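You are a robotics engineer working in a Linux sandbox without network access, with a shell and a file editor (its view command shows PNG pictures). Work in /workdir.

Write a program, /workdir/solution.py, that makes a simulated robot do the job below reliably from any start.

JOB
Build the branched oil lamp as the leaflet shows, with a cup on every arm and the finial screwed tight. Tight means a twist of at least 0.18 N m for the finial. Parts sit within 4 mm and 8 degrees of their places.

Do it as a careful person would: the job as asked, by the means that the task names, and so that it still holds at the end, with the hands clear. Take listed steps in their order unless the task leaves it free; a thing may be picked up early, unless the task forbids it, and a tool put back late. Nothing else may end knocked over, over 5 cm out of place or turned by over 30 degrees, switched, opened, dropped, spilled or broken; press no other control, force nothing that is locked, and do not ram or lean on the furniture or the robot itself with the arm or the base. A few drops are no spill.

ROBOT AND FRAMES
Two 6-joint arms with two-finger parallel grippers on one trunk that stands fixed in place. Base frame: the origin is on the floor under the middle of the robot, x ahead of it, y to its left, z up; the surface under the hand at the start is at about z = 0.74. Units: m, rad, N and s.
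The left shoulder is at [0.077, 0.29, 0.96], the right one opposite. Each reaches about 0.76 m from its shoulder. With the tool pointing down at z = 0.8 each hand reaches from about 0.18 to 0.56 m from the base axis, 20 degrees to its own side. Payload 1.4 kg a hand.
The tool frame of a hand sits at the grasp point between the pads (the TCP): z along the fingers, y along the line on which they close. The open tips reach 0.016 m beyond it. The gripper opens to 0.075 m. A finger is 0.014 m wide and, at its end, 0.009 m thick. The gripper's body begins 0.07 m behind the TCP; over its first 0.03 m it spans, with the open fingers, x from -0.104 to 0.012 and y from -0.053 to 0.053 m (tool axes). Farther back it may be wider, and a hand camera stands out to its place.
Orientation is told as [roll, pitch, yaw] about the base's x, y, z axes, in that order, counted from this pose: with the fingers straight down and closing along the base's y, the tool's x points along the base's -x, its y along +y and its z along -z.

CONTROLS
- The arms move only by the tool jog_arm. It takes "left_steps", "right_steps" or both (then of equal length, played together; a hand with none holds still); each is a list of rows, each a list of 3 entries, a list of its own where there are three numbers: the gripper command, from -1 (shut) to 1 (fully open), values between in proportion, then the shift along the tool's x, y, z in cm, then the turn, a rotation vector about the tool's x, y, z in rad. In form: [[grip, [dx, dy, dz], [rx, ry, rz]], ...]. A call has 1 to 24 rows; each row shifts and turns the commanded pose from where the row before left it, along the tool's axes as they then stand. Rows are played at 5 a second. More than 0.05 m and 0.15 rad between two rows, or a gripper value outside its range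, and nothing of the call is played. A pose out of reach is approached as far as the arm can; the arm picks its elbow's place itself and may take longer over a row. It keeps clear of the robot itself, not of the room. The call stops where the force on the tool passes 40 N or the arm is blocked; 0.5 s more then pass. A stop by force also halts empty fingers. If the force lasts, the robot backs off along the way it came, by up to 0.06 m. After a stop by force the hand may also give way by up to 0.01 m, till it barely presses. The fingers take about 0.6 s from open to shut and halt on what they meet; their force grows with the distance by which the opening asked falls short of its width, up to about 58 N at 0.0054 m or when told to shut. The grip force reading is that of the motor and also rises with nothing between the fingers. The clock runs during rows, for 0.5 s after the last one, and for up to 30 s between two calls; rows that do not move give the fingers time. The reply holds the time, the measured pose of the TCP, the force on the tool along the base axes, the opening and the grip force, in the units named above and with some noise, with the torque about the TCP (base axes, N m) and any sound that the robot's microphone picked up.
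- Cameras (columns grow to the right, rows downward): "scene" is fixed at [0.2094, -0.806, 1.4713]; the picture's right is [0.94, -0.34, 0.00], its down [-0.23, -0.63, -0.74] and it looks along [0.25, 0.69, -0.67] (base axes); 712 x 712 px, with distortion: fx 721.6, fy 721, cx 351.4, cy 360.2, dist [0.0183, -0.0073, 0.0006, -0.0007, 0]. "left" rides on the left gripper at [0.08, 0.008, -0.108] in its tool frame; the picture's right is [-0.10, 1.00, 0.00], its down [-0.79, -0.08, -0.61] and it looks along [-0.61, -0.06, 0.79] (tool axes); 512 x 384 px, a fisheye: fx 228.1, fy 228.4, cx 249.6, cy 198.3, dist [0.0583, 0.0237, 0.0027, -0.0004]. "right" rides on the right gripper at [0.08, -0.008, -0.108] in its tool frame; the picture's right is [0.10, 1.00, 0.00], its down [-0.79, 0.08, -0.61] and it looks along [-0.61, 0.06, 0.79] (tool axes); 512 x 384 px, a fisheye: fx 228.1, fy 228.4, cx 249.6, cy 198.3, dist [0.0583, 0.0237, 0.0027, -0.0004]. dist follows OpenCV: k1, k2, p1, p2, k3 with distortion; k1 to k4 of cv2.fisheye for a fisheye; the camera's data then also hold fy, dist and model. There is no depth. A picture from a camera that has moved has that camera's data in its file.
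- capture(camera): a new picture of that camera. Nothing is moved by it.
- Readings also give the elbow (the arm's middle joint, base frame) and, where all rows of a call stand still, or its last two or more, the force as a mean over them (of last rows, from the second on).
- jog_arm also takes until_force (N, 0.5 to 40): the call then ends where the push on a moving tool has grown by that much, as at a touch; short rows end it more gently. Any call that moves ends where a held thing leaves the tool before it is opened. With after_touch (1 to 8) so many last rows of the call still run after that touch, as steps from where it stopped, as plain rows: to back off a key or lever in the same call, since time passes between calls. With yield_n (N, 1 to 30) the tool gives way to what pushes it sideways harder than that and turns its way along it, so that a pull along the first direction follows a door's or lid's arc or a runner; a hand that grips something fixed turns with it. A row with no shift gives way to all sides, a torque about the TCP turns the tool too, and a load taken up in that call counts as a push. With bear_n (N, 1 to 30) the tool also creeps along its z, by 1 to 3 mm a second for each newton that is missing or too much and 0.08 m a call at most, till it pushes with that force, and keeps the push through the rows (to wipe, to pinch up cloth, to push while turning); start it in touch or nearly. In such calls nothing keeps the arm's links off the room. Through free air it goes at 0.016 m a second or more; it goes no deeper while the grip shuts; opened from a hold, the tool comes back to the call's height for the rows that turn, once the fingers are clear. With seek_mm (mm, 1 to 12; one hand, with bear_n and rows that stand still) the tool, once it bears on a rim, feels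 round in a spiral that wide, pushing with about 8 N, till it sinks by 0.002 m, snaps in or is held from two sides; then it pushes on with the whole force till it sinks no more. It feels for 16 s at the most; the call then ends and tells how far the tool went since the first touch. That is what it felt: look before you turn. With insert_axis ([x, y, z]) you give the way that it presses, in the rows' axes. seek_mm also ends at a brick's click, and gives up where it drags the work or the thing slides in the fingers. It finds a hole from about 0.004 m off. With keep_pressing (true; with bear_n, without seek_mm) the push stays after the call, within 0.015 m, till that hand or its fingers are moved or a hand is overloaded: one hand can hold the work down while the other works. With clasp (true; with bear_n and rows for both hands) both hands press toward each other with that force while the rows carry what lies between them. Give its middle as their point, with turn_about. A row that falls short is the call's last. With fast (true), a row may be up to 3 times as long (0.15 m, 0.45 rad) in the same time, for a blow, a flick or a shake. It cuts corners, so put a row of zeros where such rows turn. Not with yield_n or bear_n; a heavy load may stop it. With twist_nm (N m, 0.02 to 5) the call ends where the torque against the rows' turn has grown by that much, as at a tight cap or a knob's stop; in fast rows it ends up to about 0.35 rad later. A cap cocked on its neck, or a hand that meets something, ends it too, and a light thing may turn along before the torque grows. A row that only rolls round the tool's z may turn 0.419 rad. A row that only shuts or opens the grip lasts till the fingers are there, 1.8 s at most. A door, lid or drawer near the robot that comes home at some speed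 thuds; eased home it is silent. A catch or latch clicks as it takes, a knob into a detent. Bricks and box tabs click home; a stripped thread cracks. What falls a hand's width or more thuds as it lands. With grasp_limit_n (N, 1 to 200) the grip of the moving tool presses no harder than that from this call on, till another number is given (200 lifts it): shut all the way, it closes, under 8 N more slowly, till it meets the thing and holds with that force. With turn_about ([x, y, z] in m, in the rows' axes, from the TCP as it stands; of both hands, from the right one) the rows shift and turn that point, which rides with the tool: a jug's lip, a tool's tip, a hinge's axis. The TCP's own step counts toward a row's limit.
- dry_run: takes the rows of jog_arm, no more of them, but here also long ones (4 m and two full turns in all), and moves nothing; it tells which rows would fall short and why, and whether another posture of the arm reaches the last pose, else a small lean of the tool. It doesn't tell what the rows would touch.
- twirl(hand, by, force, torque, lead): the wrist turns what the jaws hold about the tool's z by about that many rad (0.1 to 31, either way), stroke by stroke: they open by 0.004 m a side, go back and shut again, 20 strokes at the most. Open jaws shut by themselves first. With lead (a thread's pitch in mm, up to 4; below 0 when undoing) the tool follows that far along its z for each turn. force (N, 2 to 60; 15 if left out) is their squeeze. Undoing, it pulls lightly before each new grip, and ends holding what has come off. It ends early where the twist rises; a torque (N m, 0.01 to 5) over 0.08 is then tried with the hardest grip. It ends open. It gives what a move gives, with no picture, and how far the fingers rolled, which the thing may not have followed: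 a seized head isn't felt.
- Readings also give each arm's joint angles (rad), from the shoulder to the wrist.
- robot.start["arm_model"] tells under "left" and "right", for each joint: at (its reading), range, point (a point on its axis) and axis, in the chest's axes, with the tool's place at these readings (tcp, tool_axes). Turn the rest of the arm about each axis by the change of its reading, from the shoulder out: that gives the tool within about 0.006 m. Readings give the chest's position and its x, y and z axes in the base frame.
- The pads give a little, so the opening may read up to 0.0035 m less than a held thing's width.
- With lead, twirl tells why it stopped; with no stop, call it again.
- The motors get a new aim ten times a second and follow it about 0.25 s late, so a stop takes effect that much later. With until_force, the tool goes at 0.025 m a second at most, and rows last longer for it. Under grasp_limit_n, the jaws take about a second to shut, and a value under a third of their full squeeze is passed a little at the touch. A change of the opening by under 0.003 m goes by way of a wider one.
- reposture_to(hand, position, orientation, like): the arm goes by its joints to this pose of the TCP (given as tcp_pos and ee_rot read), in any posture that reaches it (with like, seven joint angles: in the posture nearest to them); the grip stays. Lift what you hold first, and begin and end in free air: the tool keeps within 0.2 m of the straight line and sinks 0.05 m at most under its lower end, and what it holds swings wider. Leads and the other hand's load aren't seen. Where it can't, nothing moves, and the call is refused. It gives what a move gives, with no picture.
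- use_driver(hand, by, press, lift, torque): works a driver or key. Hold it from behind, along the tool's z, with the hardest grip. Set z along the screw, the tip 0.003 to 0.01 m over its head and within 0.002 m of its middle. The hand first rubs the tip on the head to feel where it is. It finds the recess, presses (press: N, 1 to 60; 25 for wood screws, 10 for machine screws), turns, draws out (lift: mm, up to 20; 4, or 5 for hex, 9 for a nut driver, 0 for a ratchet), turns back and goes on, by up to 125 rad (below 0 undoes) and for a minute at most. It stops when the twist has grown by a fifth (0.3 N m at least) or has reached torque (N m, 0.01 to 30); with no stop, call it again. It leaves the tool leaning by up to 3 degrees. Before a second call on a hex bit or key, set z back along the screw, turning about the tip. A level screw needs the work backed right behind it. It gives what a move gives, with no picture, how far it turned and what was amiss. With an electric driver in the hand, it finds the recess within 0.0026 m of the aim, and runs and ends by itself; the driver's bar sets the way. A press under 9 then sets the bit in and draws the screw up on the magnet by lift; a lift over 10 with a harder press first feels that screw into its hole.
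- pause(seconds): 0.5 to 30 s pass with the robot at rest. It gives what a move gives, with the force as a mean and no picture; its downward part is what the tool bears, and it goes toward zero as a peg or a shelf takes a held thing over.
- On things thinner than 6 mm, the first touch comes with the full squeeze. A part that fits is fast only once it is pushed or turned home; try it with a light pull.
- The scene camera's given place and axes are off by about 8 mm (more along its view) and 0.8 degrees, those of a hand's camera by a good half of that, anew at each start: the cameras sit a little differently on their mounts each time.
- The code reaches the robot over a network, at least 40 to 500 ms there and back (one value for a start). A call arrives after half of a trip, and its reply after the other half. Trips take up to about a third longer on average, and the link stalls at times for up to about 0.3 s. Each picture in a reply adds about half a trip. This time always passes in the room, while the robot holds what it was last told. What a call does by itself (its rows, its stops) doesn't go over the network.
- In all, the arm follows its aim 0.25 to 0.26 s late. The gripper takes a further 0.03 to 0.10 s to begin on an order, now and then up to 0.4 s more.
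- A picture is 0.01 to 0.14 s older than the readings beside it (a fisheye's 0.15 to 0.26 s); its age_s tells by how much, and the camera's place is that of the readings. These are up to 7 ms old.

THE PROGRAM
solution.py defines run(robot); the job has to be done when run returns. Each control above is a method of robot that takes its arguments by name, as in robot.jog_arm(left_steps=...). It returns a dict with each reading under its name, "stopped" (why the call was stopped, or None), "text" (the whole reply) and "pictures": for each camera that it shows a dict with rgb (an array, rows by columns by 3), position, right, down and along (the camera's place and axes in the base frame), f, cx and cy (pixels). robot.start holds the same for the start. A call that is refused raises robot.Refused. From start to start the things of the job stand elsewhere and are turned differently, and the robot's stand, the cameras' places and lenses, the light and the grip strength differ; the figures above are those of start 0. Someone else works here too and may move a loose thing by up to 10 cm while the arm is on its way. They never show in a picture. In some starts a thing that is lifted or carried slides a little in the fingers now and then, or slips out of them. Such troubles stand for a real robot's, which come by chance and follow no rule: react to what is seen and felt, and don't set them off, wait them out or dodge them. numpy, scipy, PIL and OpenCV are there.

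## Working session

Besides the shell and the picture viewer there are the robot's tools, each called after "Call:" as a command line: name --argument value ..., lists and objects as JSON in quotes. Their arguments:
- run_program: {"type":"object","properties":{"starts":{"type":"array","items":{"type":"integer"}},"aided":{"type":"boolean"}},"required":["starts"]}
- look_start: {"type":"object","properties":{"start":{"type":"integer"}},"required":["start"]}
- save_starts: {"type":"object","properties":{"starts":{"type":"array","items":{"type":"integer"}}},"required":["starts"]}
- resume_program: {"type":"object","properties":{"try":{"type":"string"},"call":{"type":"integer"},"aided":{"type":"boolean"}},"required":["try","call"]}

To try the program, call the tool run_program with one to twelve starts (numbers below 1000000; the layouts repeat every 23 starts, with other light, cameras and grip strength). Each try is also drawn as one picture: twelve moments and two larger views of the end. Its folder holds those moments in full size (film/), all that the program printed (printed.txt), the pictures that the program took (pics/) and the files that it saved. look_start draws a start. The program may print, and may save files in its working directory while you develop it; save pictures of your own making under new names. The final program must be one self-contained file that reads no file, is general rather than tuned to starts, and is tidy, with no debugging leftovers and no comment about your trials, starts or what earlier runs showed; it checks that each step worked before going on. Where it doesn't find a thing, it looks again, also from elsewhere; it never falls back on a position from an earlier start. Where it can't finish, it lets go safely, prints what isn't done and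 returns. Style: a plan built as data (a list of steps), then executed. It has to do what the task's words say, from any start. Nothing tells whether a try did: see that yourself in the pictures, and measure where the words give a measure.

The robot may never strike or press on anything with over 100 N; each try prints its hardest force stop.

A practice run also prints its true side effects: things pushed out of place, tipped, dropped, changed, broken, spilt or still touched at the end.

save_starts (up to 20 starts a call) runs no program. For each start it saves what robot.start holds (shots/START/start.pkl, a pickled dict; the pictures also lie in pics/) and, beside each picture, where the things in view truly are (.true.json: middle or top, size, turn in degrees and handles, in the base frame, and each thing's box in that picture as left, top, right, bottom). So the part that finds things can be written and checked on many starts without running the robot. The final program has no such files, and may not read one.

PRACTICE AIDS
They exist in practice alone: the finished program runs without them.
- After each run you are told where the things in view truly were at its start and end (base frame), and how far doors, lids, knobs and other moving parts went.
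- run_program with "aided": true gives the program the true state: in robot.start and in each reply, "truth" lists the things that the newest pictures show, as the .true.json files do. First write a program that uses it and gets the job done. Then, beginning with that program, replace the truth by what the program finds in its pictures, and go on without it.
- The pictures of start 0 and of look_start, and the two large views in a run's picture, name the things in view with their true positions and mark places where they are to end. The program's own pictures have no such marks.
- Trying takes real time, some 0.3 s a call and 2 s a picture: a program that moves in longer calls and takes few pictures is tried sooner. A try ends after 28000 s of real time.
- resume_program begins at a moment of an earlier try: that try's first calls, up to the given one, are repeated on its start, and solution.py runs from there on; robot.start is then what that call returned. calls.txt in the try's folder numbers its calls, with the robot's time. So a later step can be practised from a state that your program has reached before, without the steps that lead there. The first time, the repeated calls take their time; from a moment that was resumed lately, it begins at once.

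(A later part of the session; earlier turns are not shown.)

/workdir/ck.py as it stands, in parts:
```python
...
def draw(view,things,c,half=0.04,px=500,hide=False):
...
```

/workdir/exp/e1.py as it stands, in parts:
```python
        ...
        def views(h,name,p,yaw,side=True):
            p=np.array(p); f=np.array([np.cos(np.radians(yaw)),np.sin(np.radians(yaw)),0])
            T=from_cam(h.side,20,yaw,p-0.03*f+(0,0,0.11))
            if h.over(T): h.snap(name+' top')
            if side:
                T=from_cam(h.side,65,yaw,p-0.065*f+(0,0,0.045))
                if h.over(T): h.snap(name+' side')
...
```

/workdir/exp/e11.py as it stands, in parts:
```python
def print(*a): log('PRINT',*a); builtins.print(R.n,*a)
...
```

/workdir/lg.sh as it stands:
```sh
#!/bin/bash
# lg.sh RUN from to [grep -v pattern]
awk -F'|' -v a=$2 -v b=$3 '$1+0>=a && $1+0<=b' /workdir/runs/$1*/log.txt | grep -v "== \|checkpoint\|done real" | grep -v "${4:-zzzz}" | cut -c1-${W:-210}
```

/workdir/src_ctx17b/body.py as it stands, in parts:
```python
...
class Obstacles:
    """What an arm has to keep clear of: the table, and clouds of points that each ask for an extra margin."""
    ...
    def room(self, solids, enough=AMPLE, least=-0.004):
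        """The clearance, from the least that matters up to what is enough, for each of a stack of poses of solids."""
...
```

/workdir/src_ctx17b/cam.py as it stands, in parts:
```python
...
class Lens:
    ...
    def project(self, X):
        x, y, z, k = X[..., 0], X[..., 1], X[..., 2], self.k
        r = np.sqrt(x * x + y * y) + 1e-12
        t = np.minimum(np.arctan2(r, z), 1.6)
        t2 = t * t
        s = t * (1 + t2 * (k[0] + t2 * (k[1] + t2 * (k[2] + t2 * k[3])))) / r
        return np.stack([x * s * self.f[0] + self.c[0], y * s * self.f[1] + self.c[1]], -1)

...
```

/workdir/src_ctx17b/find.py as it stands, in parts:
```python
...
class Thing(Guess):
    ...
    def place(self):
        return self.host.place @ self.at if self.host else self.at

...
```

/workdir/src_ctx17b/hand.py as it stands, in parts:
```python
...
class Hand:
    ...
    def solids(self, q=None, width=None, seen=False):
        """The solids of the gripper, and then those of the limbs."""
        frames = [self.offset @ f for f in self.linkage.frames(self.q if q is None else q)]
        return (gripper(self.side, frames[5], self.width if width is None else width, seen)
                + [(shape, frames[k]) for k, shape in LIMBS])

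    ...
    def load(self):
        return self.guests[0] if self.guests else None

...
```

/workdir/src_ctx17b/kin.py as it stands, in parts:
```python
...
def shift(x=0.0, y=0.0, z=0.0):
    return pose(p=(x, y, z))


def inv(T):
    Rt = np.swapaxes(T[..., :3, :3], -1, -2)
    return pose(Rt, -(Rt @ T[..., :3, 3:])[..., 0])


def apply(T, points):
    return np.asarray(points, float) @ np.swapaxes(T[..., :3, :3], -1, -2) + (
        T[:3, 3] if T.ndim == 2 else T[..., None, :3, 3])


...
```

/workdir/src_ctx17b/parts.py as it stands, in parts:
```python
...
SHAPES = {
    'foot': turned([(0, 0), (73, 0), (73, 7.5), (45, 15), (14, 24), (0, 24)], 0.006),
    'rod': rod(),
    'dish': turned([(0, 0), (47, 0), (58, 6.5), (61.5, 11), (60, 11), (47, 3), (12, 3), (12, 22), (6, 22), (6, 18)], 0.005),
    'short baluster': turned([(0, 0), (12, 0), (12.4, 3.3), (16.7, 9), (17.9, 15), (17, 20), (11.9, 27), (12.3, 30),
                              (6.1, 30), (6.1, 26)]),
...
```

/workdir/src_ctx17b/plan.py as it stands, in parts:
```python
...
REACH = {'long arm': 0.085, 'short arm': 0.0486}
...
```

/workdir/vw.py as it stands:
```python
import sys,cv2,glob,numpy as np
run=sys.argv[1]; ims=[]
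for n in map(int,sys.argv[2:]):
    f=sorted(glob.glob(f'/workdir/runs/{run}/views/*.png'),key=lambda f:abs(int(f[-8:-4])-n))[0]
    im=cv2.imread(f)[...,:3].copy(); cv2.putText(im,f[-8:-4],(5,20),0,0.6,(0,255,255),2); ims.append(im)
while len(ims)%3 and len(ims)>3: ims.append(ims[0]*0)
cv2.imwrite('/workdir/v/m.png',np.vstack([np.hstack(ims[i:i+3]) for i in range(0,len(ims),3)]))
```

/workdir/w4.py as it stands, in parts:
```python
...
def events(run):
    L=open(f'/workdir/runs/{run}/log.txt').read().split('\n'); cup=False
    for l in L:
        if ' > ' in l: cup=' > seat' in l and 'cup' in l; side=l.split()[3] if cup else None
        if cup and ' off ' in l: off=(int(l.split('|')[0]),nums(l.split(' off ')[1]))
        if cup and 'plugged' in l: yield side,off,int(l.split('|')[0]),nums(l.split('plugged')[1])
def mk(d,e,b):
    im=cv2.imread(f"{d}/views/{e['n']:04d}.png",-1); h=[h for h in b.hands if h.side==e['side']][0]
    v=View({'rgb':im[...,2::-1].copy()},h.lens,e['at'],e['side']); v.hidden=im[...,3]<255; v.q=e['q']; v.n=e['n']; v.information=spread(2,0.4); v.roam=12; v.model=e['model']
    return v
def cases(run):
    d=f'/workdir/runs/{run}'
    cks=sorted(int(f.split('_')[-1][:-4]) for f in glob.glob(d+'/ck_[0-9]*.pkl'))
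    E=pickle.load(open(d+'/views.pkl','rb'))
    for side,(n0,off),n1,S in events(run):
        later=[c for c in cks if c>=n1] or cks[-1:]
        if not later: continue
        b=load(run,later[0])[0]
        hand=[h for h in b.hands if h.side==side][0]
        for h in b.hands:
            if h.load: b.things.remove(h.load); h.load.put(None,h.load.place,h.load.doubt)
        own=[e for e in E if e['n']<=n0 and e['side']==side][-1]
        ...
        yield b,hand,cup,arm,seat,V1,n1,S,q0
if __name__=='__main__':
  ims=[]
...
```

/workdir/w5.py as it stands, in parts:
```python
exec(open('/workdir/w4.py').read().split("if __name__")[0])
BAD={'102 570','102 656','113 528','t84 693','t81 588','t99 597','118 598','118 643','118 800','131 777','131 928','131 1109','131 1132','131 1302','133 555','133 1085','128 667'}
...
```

```bash
cd /workdir && grep -n "SOUND\|PRINT\|STOP" runs/031_start125/log.txt | cut -c1-160 | head -20; grep -n " > \|==" runs/031_start125/log.txt | awk -F'[:|]' '$2>500' | cut -c1-130 | head -70
```

```text
560:683|1616 PRINT mount tall baluster 1 of 1: the finial is not where it was
1209:1282|3194    STOP jog_arm stopped in row 15 (right hand): the torque grew by the amount asked; t
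1235:1315|3258 PRINT inspect the lamp: the cup does not sit on the long arm
1270:1325|3280 PRINT mount cup 6 of 6: no cup can be taken
1302:1325|3280 PRINT mount cup 6 of 6: no cup can be taken
1334:1325|3280 PRINT mount cup 6 of 6: no cup can be taken
1366:1325|3280 PRINT mount cup 6 of 6: no cup can be taken
1398:1325|3280 PRINT mount cup 6 of 6: no cup can be taken
1430:1325|3280 PRINT mount cup 6 of 6: no cup can be taken
1462:1325|3280 PRINT mount cup 6 of 6: no cup can be taken
1494:1325|3280 PRINT mount cup 6 of 6: no cup can be taken
1526:1325|3280 PRINT mount cup 6 of 6: no cup can be taken
1558:1325|3280 PRINT mount cup 6 of 6: no cup can be taken
1590:1325|3280 PRINT mount cup 6 of 6: no cup can be taken
1622:1325|3280 PRINT mount cup 6 of 6: no cup can be taken
1623:1327|3317 PRINT undone ['mount cup 6 of 6'] 5
405:510|1222 == mount cup 1 of 6
408:510|1222  > pick right cup[293.  15. 754.] grasp pinch [ 0.  0. 24.] z [-0.05  0.17 -0.99] d 1.2
417:523|1258  > seat right cup pivot -0.00 drop 0.000 tilt 10
452:562|1340 == mount cup 2 of 6
455:562|1340  > pick right cup[546. -82. 754.] grasp pinch [ 0.  0. 24.] z [-0.19  0.26 -0.95] d 3.6
464:577|1382  > seat right cup pivot -0.00 drop 0.000 tilt 19
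485:602|1433 == mount cup 3 of 6
488:602|1433  > pick right cup[337. 102. 754.] grasp pinch [ 0.  0. 24.] z [ 0.01 -0.3  -0.95] d 2.1
497:614|1467  > seat right cup pivot -0.00 drop 0.000 tilt 17
520:642|1525 == mount cup 4 of 6
523:642|1525  > pick left cup[230. 110. 754.] grasp pinch [ 0.  0. 24.] z [ 0.02 -0.18 -0.98] d 2.7
532:652|1551  > seat left cup pivot -0.00 drop 0.000 tilt 12
553:678|1604 == mount tall baluster 1 of 1
556:678|1604  > pick right tall baluster[ 438. -352.  770.] grasp pinch [ 0.  0. 58.] z [-0.16  0.32 -0.93] d 1.3
561:683|1616 == find the parts
565:694|1641 == place the foot
566:694|1641 == mount dish 1 of 1
567:694|1641 == mount short baluster 1 of 1
568:694|1641 == mount cross hub 1 of 1
569:694|1641 == mount long arm 1 of 4
570:694|1641 == mount long arm 2 of 4
571:694|1641 == mount long arm 3 of 4
572:694|1641 == mount long arm 4 of 4
573:694|1641 == mount cup 1 of 6
574:694|1641 == mount cup 2 of 6
575:694|1641 == mount cup 3 of 6
576:694|1641 == mount cup 4 of 6
577:694|1641 == mount tall baluster 1 of 1
580:694|1641  > pick right tall baluster[ 438. -352.  770.] grasp pinch [ 0.  0. 58.] z [ 0.36  0.27 -0.9 ] d 2.5
589:706|1673  > seat right tall baluster pivot -0.00 drop 0.000 tilt 27
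611:733|1729 == mount straight hub 1 of 1
614:733|1729  > pick right straight hub[ 337. -316.  749.] grasp pinch [ 0.  0. 10.] z [ 0.17  0.   -0.99] d 10.0
623:743|1752  > seat right straight hub pivot -0.00 drop 0.000 tilt 8
644:769|1810 == mount short arm 1 of 2
655:769|1810  > pick right finial[ 322. -213.  762.] grasp pinch [ 1. -3.  9.] z [ 0.19 -0.56 -0.81] d 12.6
664:782|1854  > put_down right
684:790|1870  > pick left short arm[441.  84. 747.] grasp pinch [23.  1. 10.] z [ 0.   -0.89 -0.46] d 12.5
697:801|1903  > put_down left
717:810|1923  > pick left short arm[379. 163. 747.] grasp pinch [23.  0. 11.] z [ 0.   -0.98 -0.18] d 12.0
730:820|1953  > put_down left
750:828|1971  > pick left short arm[299.  99. 747.] grasp pinch [23.  0. 10.] z [ 0.   -0.97 -0.24] d 10.8
763:838|1999  > put_down left
783:846|2017  > pick left short arm[374. 162. 748.] grasp pinch [23.  0. 11.] z [ 0.   -0.98 -0.18] d 11.1
796:856|2046  > put_down left
806:864|2064  > pick left short arm[281. 125. 747.] grasp pinch [  0.   0. -15.] z [ 0.   -0.99 -0.15] d 13.1
817:874|2088  > hand_over left grasp pinch [ 0.  0. 12.] z [ 0.14  0.   -0.99] d 8.7
827:891|2133  > seat right short arm pivot -0.00 drop 0.000 tilt 9
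846:915|2185 == mount short arm 2 of 2
856:915|2185  > pick left short arm[238. 280. 748.] grasp pinch [23. -0. 11.] z [ 0.   -1.    0.07] d 11.4
869:927|2223  > put_down left
885:935|2241  > pick left short arm[336. 257. 747.] grasp pinch [23.  0. 11.] z [ 0.   -0.98 -0.2 ] d 11.3
898:945|2269  > put_down left
914:954|2289  > pick left short arm[318. 162. 747.] grasp pinch [23.  0. 10.] z [ 0.   -0.98 -0.21] d 10.9
927:964|2318  > put_down left
943:973|2338  > pick left short arm[366. 246. 747.] grasp pinch [23.  0. 10.] z [ 0.   -0.98 -0.19] d 11.5
956:983|2368  > put_down left
966:991|2387  > pick left short arm[331. 152. 747.] grasp pinch [  0.   1. -15.] z [ 0.   -0.99 -0.17] d 13.3
977:1001|2413  > hand_over left grasp pinch [ 0.  0. 12.] z [-0.85  0.   -0.52] d 7.9
987:1016|2452  > seat right short arm pivot -0.00 drop 0.000 tilt 59
1008:1039|2496 == mount cup 5 of 6
1011:1039|2496  > pick left cup[567. 127. 754.] grasp pinch [ 0.  0. 24.] z [-0.3   0.41 -0.86] d 2.1
1020:1049|2521  > seat left cup pivot -0.00 drop 0.000 tilt 31
1043:1074|2568 == mount cup 6 of 6
1046:1074|2568  > pick left cup[494. 193. 754.] grasp pinch [ 0.  0. 24.] z [-0.38  0.32 -0.87] d 0.1
1055:1084|2591  > seat left cup pivot -0.00 drop 0.000 tilt 32
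1076:1111|2652 == mount bowl 1 of 1
1079:1111|2652  > pick right bowl[ 546. -323.  758.] grasp pinch [ 0.  0. 33.] z [-0.33 -0.18 -0.93] d 0.4
1088:1121|2675  > seat right bowl pivot -0.00 drop 0.000 tilt 21
1106:1144|2724 == mount finial 1 of 1
1109:1144|2724  > pick right finial[ 344. -312.  761.] grasp pinch [0. 0. 7.] z [-0.08 -0.13 -0.99] d 11.5
```

```bash
cd /workdir && W=220 ./lg.sh 031_start125 523 562 "plan_" | cut -c1-220 | head -50; python3 - <<'E'
import cv2,numpy as np
rows=[]
for n in (544,550,557,562):
    import glob
    for f in glob.glob(f'runs/031_start125/ov/{n:04d}.jpg'): rows.append(cv2.imread(f)[:,:1024])
w=max(r.shape[1] for r in rows)
cv2.imwrite('v/m.png',np.vstack([np.pad(r,((0,0),(0,w-r.shape[1]),(0,0))) for r in rows]))
E
```

```text
523|1258   fit cup [ 0.4  0.2 -0.4  0.  -0.3 -0. ] l=0.72 s=0.78/59 loc [1]
523|1258  > seat right cup pivot -0.00 drop 0.000 tilt 10
526|1266   fit cup [-0.  -0.1  0.1 -0.  -0.  -0. ] l=0.24 s=0.73/59 loc [1]
530|1274   fit cup [-0.5  0.2 -0.4  0.  -0.   0. ] l=0.24 s=0.73/59,1.00/16 | long arm [-0.1 -0.  -0.6  0.1 -3.4 -0. ] l=0.72 s=0.53/73,0.81/198 | cross hub [ 0.2  0.3 -0.4 -0.  -0.1  0.5] l=0.43 s=1.00/5,0.70/119 loc [0
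530|1274   off [ 1.68  3.34 27.07 -3.12  0.88  0.06]
532|1283    settle [ 1.2 -0.5 -0.9] [ 0.1 -0.6 -0.4]
537|1290   fit cup [ 0.1 -1.2 -0.2 -0.3 -0.1 -0.1] l=0.12 s=0.49/58,0.00/0,0.76/31 | long arm [ 0.1 -0.7  0.6  0.1  0.1  0.5] l=0.76 s=0.69/45,0.79/175,0.74/176 | cross hub [ 0.  -0.4  0.2  0.   0.  -0.4] l=0.31 s=0.31/1
537|1290   off [ 1.04  0.5   1.96  0.18 -0.42 -0.52]
538|1295    settle [ 0.5  0.  -0. ]
539|1297   tap [ 3.46 -4.9 ] [ 2.7  -5.93 -6.18]
540|1299   tap [-3.44  4.91] [-3.35  3.39 -7.05]
541|1302   tap [0. 0.] [ 2.96  0.97 -6.57]
542|1306    glide [3.  1.1 4.1] F [-1. -1.  3.] w 38.8
542|1306   pushed 1.0978634198596238
544|1306   fit cup [-0.3 -0.5  0.3  0.2 -0.4 -0. ] l=0.11 s=0.16/43,0.23/22 | long arm [ 0.7  0.5 -0.9  1.2 -0.2  0.1] l=0.55 s=0.31/48,0.55/152 loc [0, 0]
544|1306   plugged [-0.05  2.75  2.97  0.95 -0.8   0.03]
545|1308    glide [3.4 2.  1.3] F [ 0.  2. -2.] w 38.9
550|1319   fit cup [-1.5 -0.6 -1.4  0.2  0.1  0. ] l=0.18 s=0.18/55,0.36/16,0.43/65 | long arm [-1.1 -0.7  0.1  0.6  1.9  1.1] l=0.75 s=0.38/56,0.71/163,0.89/118 | cross hub [-2.  -0.2  0.   0.   0.1  0.4] l=0.12 s=0.99/
550|1319   fit cup [-0.2 -0.3  0.2 -0.1 -0.3 -0. ] l=0.21 s=0.16/57,0.35/24,0.51/67 loc [0, 0, 1]
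550|1319   fit cup [ 1.9  1.1 -5.9  0.6 -0.8  0. ] l=0.21 s=0.38/58,0.32/31,0.47/65 | long arm [-0.1  0.   0.   0.2  0.9  0. ] l=0.78 s=0.44/42,0.72/153,0.88/123 | cross hub [-0.1 -0.1 -0.1  0.   0.  -0. ] l=0.14 s=0.73/
550|1319   fit cup [ 0.1  0.  -0.4 -0.2  0.3 -0. ] l=0.20 s=0.33/58,0.30/33,0.41/65 | long arm [-0.   0.  -0.   0.2  0.4 -0. ] l=0.79 s=0.45/46,0.75/143,0.93/108 | cross hub [-0. -0. -0.  0.  0.  0.] l=0.15 s=0.80/16,0.4
550|1319   off [-2.75  5.31 -4.    4.49 -1.48 -1.22]
551|1325    settle [ 0.  -0.7 -0.7]
552|1327   tap [ 3.54 -4.84] [ 5.65 -4.26 -7.26]
553|1329   tap [-3.53  4.85] [-2.27  5.67 -7.02]
554|1331   tap [0. 0.] [ 2.47  0.91 -6.27]
555|1335    glide [2.6 0.7 4.2] F [-1.  0.  3.] w 38.9
555|1335   pushed 1.1630887481057783
557|1335   fit cup [ 1.   1.7  0.4  0.6 -1.   0. ] l=0.26 s=0.18/55,0.43/59 | long arm [ 1.  -0.  -0.9 -0.5 -0.4  0.9] l=0.73 s=0.60/56,0.74/113 loc [0, 0]
557|1335   plugged [-2.11  3.35  2.25  1.61  1.03 -0.89]
557|1335   end [-2.11  3.35  2.25  1.61  1.03 -0.89]
558|1337    glide [0.1 0.1 0.6] F [-2.  1.  1.] w 38.9
560|1340    glide [ 1.2 -1.2 -0.5] F [-6.  0. -3.] w 47.9
562|1340   fit cup [-0.4 -0.3 -0.6 -0.6  0.3 -0. ] l=0.28 s=0.48/87,0.79/95 loc [0, 0]
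562|1340   sits [ 0.09 -0.19 -0.11 -0.   -0.15 -2.23]
562|1340  > pick right cup[546. -82. 754.] grasp pinch [ 0.  0. 24.] z [-0.19  0.26 -0.95] d 3.6
```

View /workdir/v/m.png

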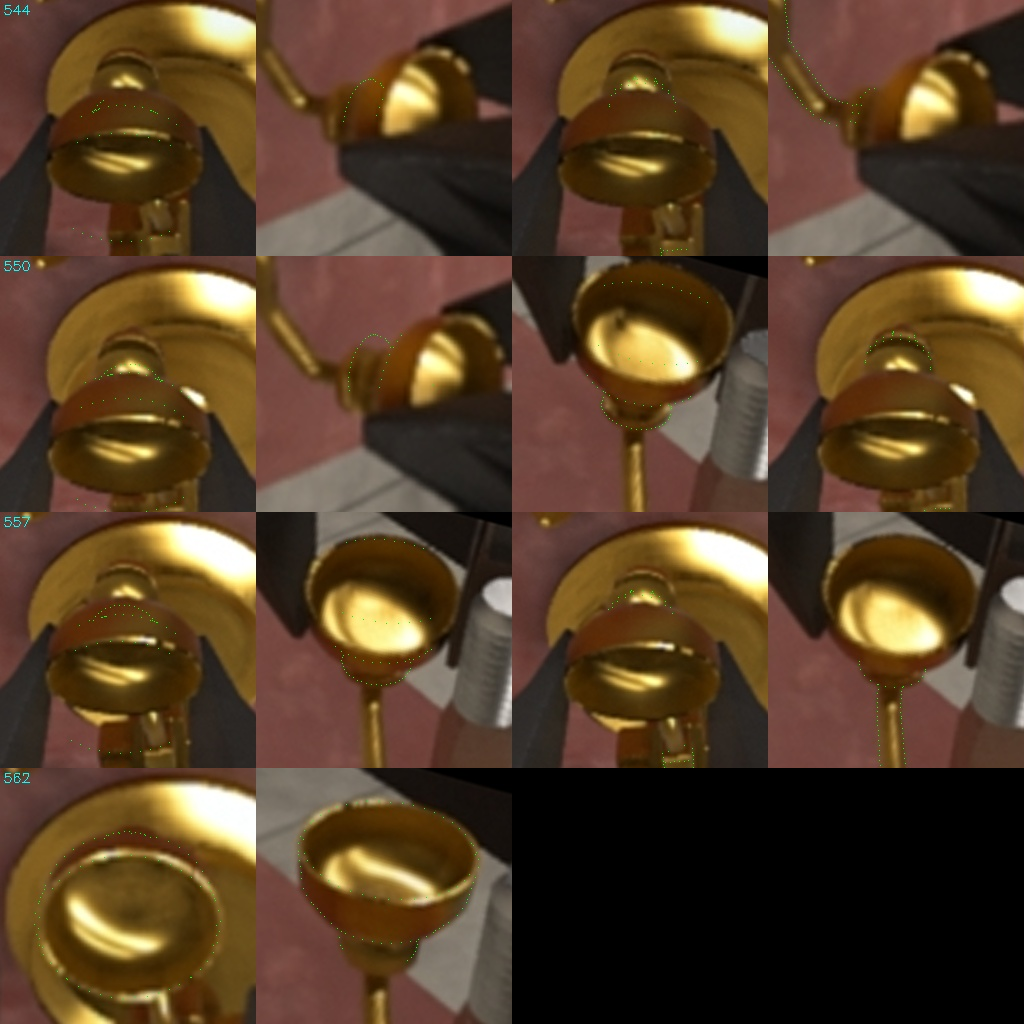

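```bash
cd /workdir && ls runs/031_start125/film | tr '\n' ' '; grep -n "heard\|thud" runs/031_start125/calls.txt | head; python3 - <<'E'
import cv2
im=cv2.imread('runs/031_start125/film.png'); print(im.shape); cv2.imwrite('v/m.png',im)
E
```

```text
00_0s.png 01_75s.png 02_158s.png 03_320s.png 04_503s.png 05_861s.png 06_1063s.png 07_1464s.png 08_1806s.png 09_2473s.png 10_2894s.png 11_3317s.png (1000, 1280, 3)
```

View /workdir/v/m.png

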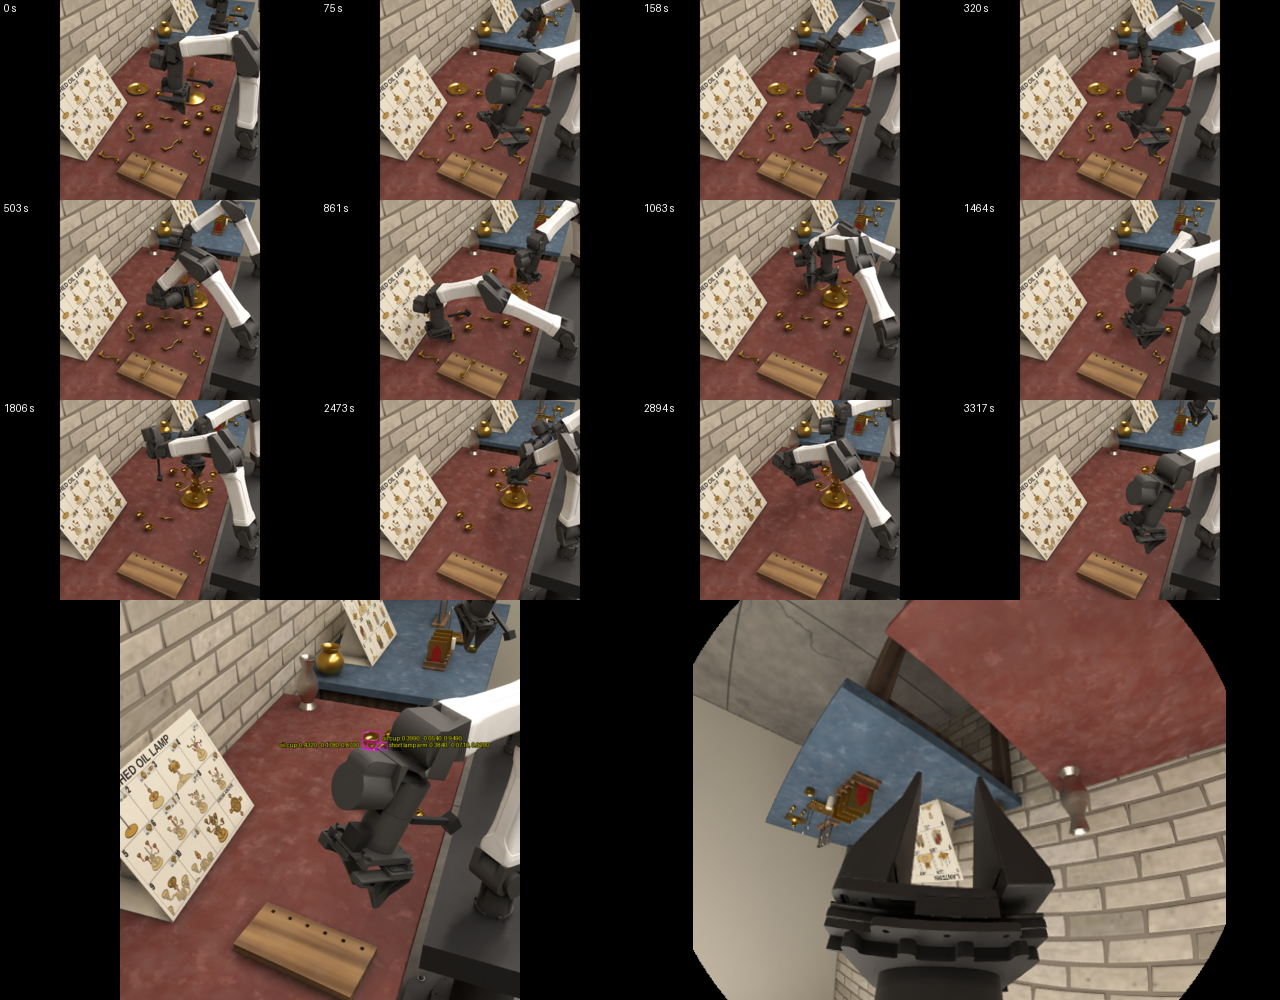

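```bash
cd /workdir && cat > w6.py <<'E'
exec(open('/workdir/w4.py').read().split("if __name__")[0])
run,ck,lo,hi=sys.argv[1],sys.argv[2],int(sys.argv[3]),int(sys.argv[4]); p=np.array([float(x) for x in sys.argv[5:8]])/1000; half=float(sys.argv[8])/1000
b=load(run,ck)[0]; d=f'/workdir/runs/{run}'; E=pickle.load(open(d+'/views.pkl','rb')); ims=[]
for e in E:
    if lo<=e['n']<=hi:
        v=mk(d,e,b); X=apply(inv(v.at),p)
        if X[2]>0.3*np.linalg.norm(X) and np.linalg.norm(X)<0.45:
            u=v.lens.project(X[None])[0].astype(int)
            if 10<u[0]<500 and 10<u[1]<375 and not v.hidden[u[1],u[0]]:
                im=draw(v,[],p,half,128).copy(); cv2.putText(im,'%d'%e['n'],(2,12),0,0.45,(0,255,255),1); ims.append(im)
ims=[ims[int(k)] for k in np.linspace(0,len(ims)-1,min(len(ims),72))]
while len(ims)%12: ims.append(ims[0]*0)
cv2.imwrite('/workdir/v/m.png',np.vstack([np.hstack(ims[i:i+12]) for i in range(0,len(ims),12)])[...,::-1])
E
OMP_NUM_THREADS=1 python3 w6.py 031_start125 1315 560 1320 275 -55 800 95
```

```text
(no output)
```

View /workdir/v/m.png

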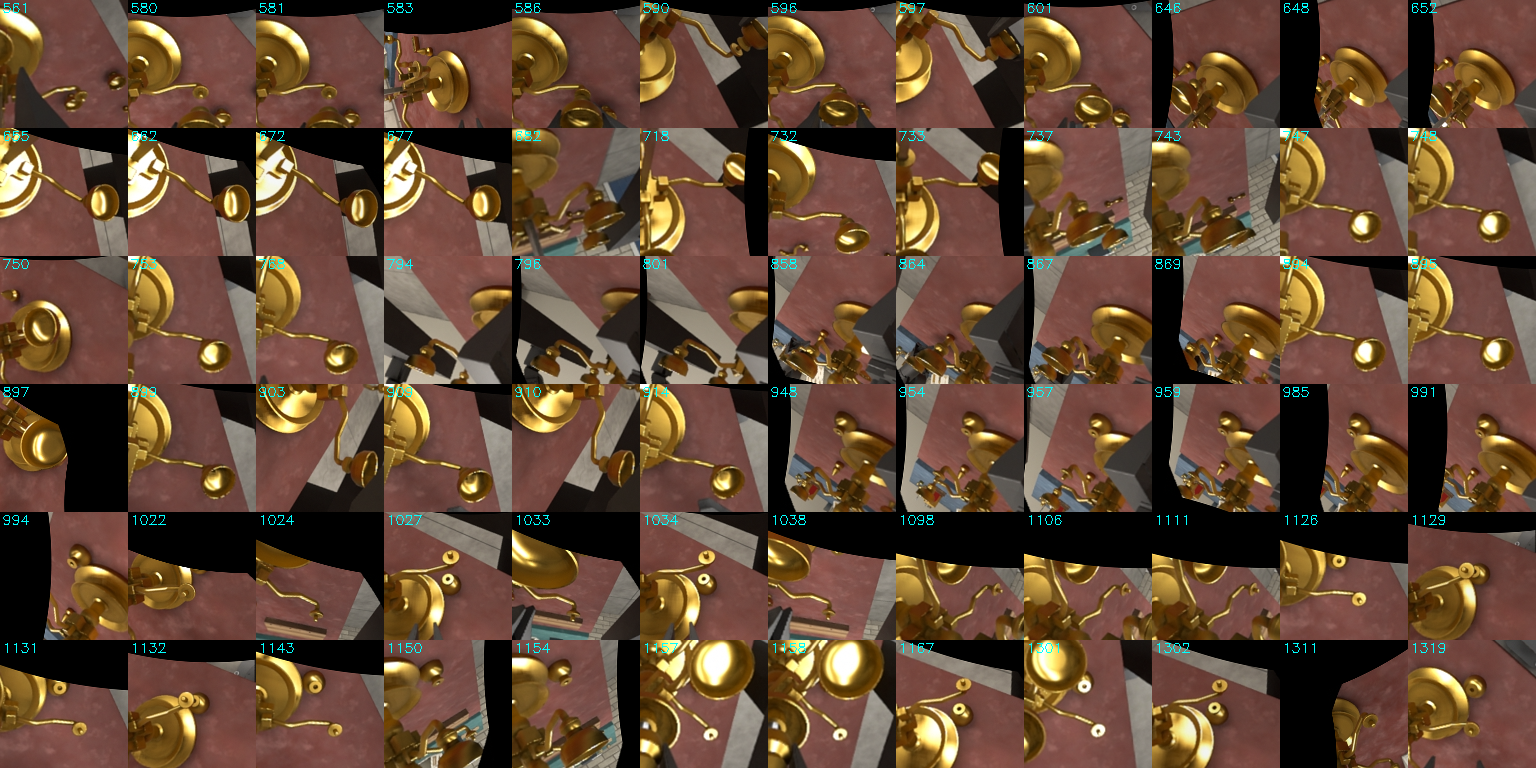

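```bash
cd /workdir && cat > w7.py <<'E'
exec(open('/workdir/ck.py').read())
run,ck,lo,hi=sys.argv[1],sys.argv[2],int(sys.argv[3]),int(sys.argv[4])
b=load(run,ck)[0]; M=pickle.load(open(f'/workdir/runs/{run}/moves.pkl','rb'))
p=np.array([float(x) for x in sys.argv[5:8]])/1000
arm=min([t for t in b.things if t.kind in REACH and t.host],key=lambda a:np.linalg.norm(apply(a.place,np.array([REACH[a.kind],0,0.04]))-p))
cup=apply(arm.place@shift(x=REACH[arm.kind],z=0.0245),SHAPES['cup'].skin); print(cup.mean(0))
O=Obstacles((cup,0),table=False)
for m in M:
    if lo<=m['n']<=hi:
        h=[h for h in b.hands if h.side==m['side']][0]; h.offset=np.eye(4)
        s=np.linspace(0,1,30)[:,None]; q=m['q0']+s*(m['q']-m['q0']); S=h.solids(q,0.05)
        r=np.array([O.room([x],0.1,-0.02) for x in S]); k=np.unravel_index(r.argmin(),r.shape)
        print(m['n'],m['side'],m['rows'],m['load'],'room start %.0f end %.0f straight-min %.0f solid %d'%(r[:,0].min()*1e3,r[:,-1].min()*1e3,r.min()*1e3,k[0]),np.degrees(m['q0']).round(),np.degrees(m['q']).round())
E
OMP_NUM_THREADS=1 python3 w7.py 031_start125 1315 905 950 280 -35 880; cat src/body.py
```

```text
[ 0.27 -0.04  0.87]
905 right 15 short arm room start 62 end 61 straight-min 61 solid 5 [ 34.  25.  80.  69.  88. -13.] [ 34.  25.  80.  69.  88. -13.]
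906 right 15 short arm room start 61 end 62 straight-min 61 solid 5 [ 34.  25.  80.  69.  88. -13.] [ 34.  26.  79.  70.  88. -13.]
907 right 5 short arm room start 62 end 60 straight-min 60 solid 5 [ 34.  26.  79.  70.  88. -13.] [ 34.  25.  81.  67.  88. -13.]
908 right 18 short arm room start 60 end 58 straight-min 58 solid 5 [ 34.  25.  81.  67.  88. -13.] [ 34.  25.  84.  65.  88. -13.]
911 right 1 short arm room start 58 end 58 straight-min 58 solid 5 [ 34.  25.  84.  65.  88. -13.] [ 34.  25.  84.  65.  88. -13.]
912 right 0 short arm room start 58 end 58 straight-min 58 solid 5 [ 34.  25.  84.  65.  88. -13.] [ 34.  25.  83.  65.  88. -13.]
913 right 3 None room start 58 end 72 straight-min 58 solid 5 [ 34.  25.  83.  65.  88. -13.] [ 34.  23.  76.  74.  88. -13.]
916 left 0 None room start 7 end 8 straight-min 7 solid 4 [  38.   20.  148.  -60.   29. -104.] [  38.   20.  148.  -60.   29. -104.]
919 left 51 None room start 8 end 100 straight-min 4 solid 4 [  38.   20.  148.  -60.   29. -104.] [-17.   7. 142.  40.  82.  46.]
921 left 17 None room start 100 end 100 straight-min 100 solid 0 [-17.   7. 142.  40.  82.  46.] [-16.  15. 145.  28.  81.  47.]
923 left 16 None room start 100 end 100 straight-min 100 solid 0 [-16.  15. 145.  28.  81.  47.] [-14.  21. 145.  25.  82.  49.]
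924 left 4 None room start 100 end 100 straight-min 100 solid 0 [-14.  21. 145.  25.  82.  49.] [-14.  22. 145.  24.  82.  49.]
925 left 0 None room start 100 end 100 straight-min 100 solid 0 [-14.  22. 145.  24.  82.  49.] [-14.  22. 145.  23.  81.  49.]
926 left 3 short arm room start 100 end 100 straight-min 100 solid 0 [-14.  22. 145.  23.  81.  49.] [-14.  12. 143.  35.  81.  49.]
928 left 20 short arm room start 100 end 100 straight-min 100 solid 0 [-14.  12. 143.  35.  81.  49.] [ -1.  28. 119.  38.  84.  34.]
930 left 16 short arm room start 100 end 100 straight-min 100 solid 0 [ -1.  28. 119.  38.  84.  34.] [ -1.  32. 120.  33.  83.  33.]
931 left 3 short arm room start 100 end 100 straight-min 100 solid 0 [ -1.  32. 120.  33.  83.  33.] [ -1.  33. 120.  32.  83.  33.]
932 left 1 short arm room start 100 end 100 straight-min 100 solid 0 [ -1.  33. 120.  32.  83.  33.] [ -1.  33. 121.  32.  83.  33.]
933 left 0 short arm room start 100 end 100 straight-min 100 solid 0 [ -1.  33. 121.  32.  83.  33.] [ -1.  33. 120.  32.  83.  33.]
934 left 3 None room start 100 end 100 straight-min 100 solid 0 [ -1.  33. 120.  32.  83.  33.] [ -3.  27. 117.  42.  83.  32.]
936 left 0 None room start 100 end 100 straight-min 100 solid 0 [ -3.  27. 117.  42.  83.  32.] [ -3.  27. 117.  42.  83.  32.]
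937 left 18 None room start 100 end 100 straight-min 100 solid 0 [ -3.  27. 117.  42.  83.  32.] [  6.  18. 123.  38.  93.  36.]
939 left 17 None room start 100 end 100 straight-min 100 solid 0 [  6.  18. 123.  38.  93.  36.] [  6.  23. 126.  28.  94.  36.]
941 left 16 None room start 100 end 100 straight-min 100 solid 0 [  6.  23. 126.  28.  94.  36.] [  6.  27. 127.  25.  94.  37.]
942 left 5 None room start 100 end 100 straight-min 100 solid 0 [  6.  27. 127.  25.  94.  37.] [  6.  28. 127.  24.  94.  36.]
943 left 0 None room start 100 end 100 straight-min 100 solid 0 [  6.  28. 127.  24.  94.  36.] [  6.  28. 127.  23.  94.  36.]
944 left 3 short arm room start 100 end 100 straight-min 100 solid 0 [  6.  28. 127.  23.  94.  36.] [  6.  21. 125.  32.  94.  36.]
947 left 25 short arm room start 100 end 100 straight-min 100 solid 0 [  6.  21. 125.  32.  94.  36.] [ 29.  25. 121.  30.  90.  -8.]
949 left 16 short arm room start 100 end 100 straight-min 100 solid 0 [ 29.  25. 121.  30.  90.  -8.] [ 28.  29. 122.  26.  89.  -9.]
950 left 2 short arm room start 100 end 100 straight-min 100 solid 0 [ 28.  29. 122.  26.  89.  -9.] [ 28.  30. 122.  24.  89.  -9.]


# ---------------------------------------------------------------- the robot's own bulk

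def finger(sign):
    """One finger, from the pad's plane outward: its slim end, its broad root, and the hull that has to keep clear."""
    levels = ((16, -7, 7, 9), (0, -10, 8, 9), (-24, -32, 9, 15), (-52, -92, 10, 23), (-70, -92, 10, 24), (14, -11, 7, 9))
    rings = np.array([[(x, sign * y, z) for x in (back, front) for y in (0, thick)] for z, back, front, thick in levels])
    return [convex(rings[span].reshape(-1, 3) / 1000, 0.008) for span in (np.s_[:3], np.s_[2:5], np.s_[:])]


def bulky(shape, berth):
    """The shape, marked as one that should keep further from things than a fingertip."""
    shape.berth = berth
    return shape


FINGERS = {sign: finger(sign) for sign in (-1, 1)}
PALM = [bulky(box(*spans, 0.012), 0.002) for spans in (((-104, 12), 106, (-100, -70)), ((-78, -10), 68, (-200, -100)))]
CAMERA = [bulky(box(*spans, 0.012), 0.002) for spans in (((-10, 88), 8, (-122, -114)), ((62, 98), 28, (-127, -92)))]
LIMBS = [(link, bulky(box(*spans, 0.02), 0.008)) for link, spans in (
    (1, (76, 76, (60, 264))), (2, ((-45, 90), 90, (-45, 90))),
    (2, ((90, 245), 60, (30, 90))), (3, ((-35, 95), 76, (-110, 35))))]
CORNERS = np.array([(7, 0, 16), (-7, 0, 16), (-92, 0, -52), (-104, 0, -70), (98, 0, -92)]) / 1000
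BEAM = box((-100, 168), 860, (785, 858), 0.04)                              # what the shoulders stand on
TRUNK = np.vstack([box((60, 168), 860, (745, 858), 0.01).skin, box((20, 85), 190, (860, 1400), 0.02).skin])
PEDESTALS = np.array([shoulder(side) + z * EZ for side in SIDES for z in np.arange(-0.1, 0.05, 0.01)])


def gripper(side, tool, width, seen=False):
    """The solids of a gripper and their poses, as they are seen or else as they touch; tool may be a stack of poses."""
    camera = tool @ shift(y=0.008 * SIGN[side])
    return ([(shape, tool) for shape in PALM] + [(shape, camera) for shape in CAMERA]
            + [(shape, tool @ pose(p=np.multiply.outer(sign * width / 2, EY)))
               for sign in (-1, 1) for shape in (FINGERS[sign][:2] if seen else FINGERS[sign][2:])])


def skin_of(solids):
    return np.vstack([apply(at, shape.skin) for shape, at in solids] + [np.zeros((0, 3))])


class Obstacles:
    """What an arm has to keep clear of: the table, and clouds of points that each ask for an extra margin."""
    AMPLE = 0.03

    def __init__(self, *clouds, table=True):
        self.clouds = [(cKDTree(points), extra) for points, extra in clouds if len(points)]
        self.table = table

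    def __add__(self, other):
        both = Obstacles(table=self.table or other.table)
        both.clouds = self.clouds + other.clouds
        return both

    def wider(self, margin):
        wider = Obstacles(table=self.table)
        wider.clouds = [(tree, extra + margin) for tree, extra in self.clouds]
        return wider

    def room(self, solids, enough=AMPLE, least=-0.004):
        """The clearance, from the least that matters up to what is enough, for each of a stack of poses of solids."""
        room = np.full(len(solids[0][1]), enough)
        for shape, poses in sorted(solids, key=lambda solid: -solid[0].berth):
            middles = poses[:, :3, :3] @ shape.middle + poses[:, :3, 3]
            if self.table and middles[:, 2].min() - shape.radius < TABLE + enough + 2 * shape.berth:
                room = np.minimum(room, (poses[:, 2, :3] @ shape.skin.T).min(1) + poses[:, 2, 3] - TABLE
                                  + 0.0015 - 2 * shape.berth)
            for tree, extra in self.clouds:
                extra += shape.berth
                reach = shape.radius + enough + extra
                for k in np.nonzero((tree.query(middles, distance_upper_bound=reach)[0] < reach) & (room > least))[0]:
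                    if len(shape.solids) == 1:
                        near = tree.data[tree.query_ball_point(middles[k], reach)]
                        free = shape.depth((near - poses[k, :3, 3]) @ poses[k, :3, :3]).min()
                    else:
                        skin = apply(poses[k], shape.skin[::2])
                        free = tree.query(skin, distance_upper_bound=enough + extra + 0.002)[0].min() - 0.002
                    room[k] = min(room[k], free - extra)
        return room


KEEP_OUT = Obstacles((TRUNK, 0), (PEDESTALS, 0.044), table=False)
```

```bash
cd /workdir && cat >> w7.py <<'E'
h=b.hands[0]; q=[m for m in M if m['n']==916][0]['q'][None]
for w in (0.01,0.02,0.03,0.04,0.05,0.06,0.075): print(w,O.room(h.solids(q,w),0.1,-0.02)*1e3)
E
OMP_NUM_THREADS=1 python3 w7.py 031_start125 1315 916 916 280 -35 880; W=200 ./lg.sh 031_start125 885 927 "plan_\|fit" | cut -c1-150; grep -n "^91[4-9]\|^ *91[4-9]" runs/031_start125/calls.txt | cut -c1-200; grep -n "\.grip(" src/*.py | cut -c1-140; python3 vw.py 031_start125 903 910 915
```

```text
[ 0.27 -0.04  0.87]
916 left 0 None room start 7 end 8 straight-min 7 solid 4 [  38.   20.  148.  -60.   29. -104.] [  38.   20.  148.  -60.   29. -104.]
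0.01 [27.37]
0.02 [22.47]
0.03 [17.58]
0.04 [12.68]
0.05 [7.78]
0.06 [2.88]
0.075 [-4.36]
885|2124    settle [ 1.1 -0.   1.7] [ 0.3 -0.1 -0.7]
886|2126   width 11.3 of 11.2
888|2129    glide [0.7 0.6 1.6] F [ 0. -1. -1.] w 14.0
891|2133  > seat right short arm pivot -0.00 drop 0.000 tilt 9
897|2148   off [ 0.13 -1.23 24.93 -0.21 -2.17  0.51]
898|2152    settle [-0.5 -0.6 -0.5]
903|2161   off [-0.3   1.    3.3   1.67  1.43 -1.11]
906|2174    settle [ 0.6 -0.8 -0.2] [ 0.1 -0.2 -1.9] [ 0.4 -0.   0.5]
907|2176   tap [0. 0.] [ 0.26  0.51 -3.62]
908|2180    glide [0.3 0.5 4.4] F [0. 0. 2.] w 11.3
908|2180   pushed 1.3872059695513306
910|2180   plugged [ 0.1  -0.51  2.48 -0.41  0.96  0.21]
910|2180   end [ 0.1  -0.51  2.48 -0.41  0.96  0.21]
911|2182    glide [ 0.  -0.2  0.4] F [-2. -2. -1.] w 11.3
913|2185    glide [ 0.3 -1.2 -0.2] F [ 1.  1. -1.] w 18.2
915|2185   sits [ 0.11 -0.07  0.15  1.12  2.83 -0.41]
915|2185  > pick left short arm[238. 280. 748.] grasp pinch [23. -0. 11.] z [ 0.   -1.    0.07] d 11.4
921|2213    settle [-0.7 -0.6  0.7]
923|2218    settle [ 0.3 -0.3  0.1]
924|2220    glide [-1.5 -0.6  3.4] F [-1.  1.  7.] w 73.7
925|2221   width 55.3 of 57.6
926|2223    glide [ 1.5 -0.4  1.1] F [-1.  0. -2.] w 55.3
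927|2223  > put_down left
914:914 2185.5 s capture
915:915 2185.9 s capture
916:916 2195.4 s jog_arm
917:917 2201.0 s jog_arm
918:918 2206.6 s jog_arm
919:919 2208.1 s jog_arm
src/skills.py:34:    hand.grip(grasp.opening)
src/skills.py:59:    hand.grip(0.0, grasp_limit_n=force)
src/skills.py:62:        hand.grip(max(grasp.opening, hand.width + SLACK))
src/skills.py:98:        hand.grip(hand.hold.width + slack)
src/skills.py:118:        hand.grip(hand.width + 3 * SLACK)           # in case it hangs between the fingers
src/skills.py:135:        hand.grip(0.02)
src/skills.py:137:        hand.grip(0.0, grasp_limit_n=LIGHT)
src/skills.py:180:    giver.grip(giver.hold.width + SLACK)
src/skills.py:306:        hand.grip(0.0, grasp_limit_n=LIGHT)
src/skills.py:308:        hand.grip(0.0, grasp_limit_n=FIRM)
src/skills.py:352:            hand.grip(0.042)
src/skills.py:358:        hand.grip(0.0, grasp_limit_n=force)
```

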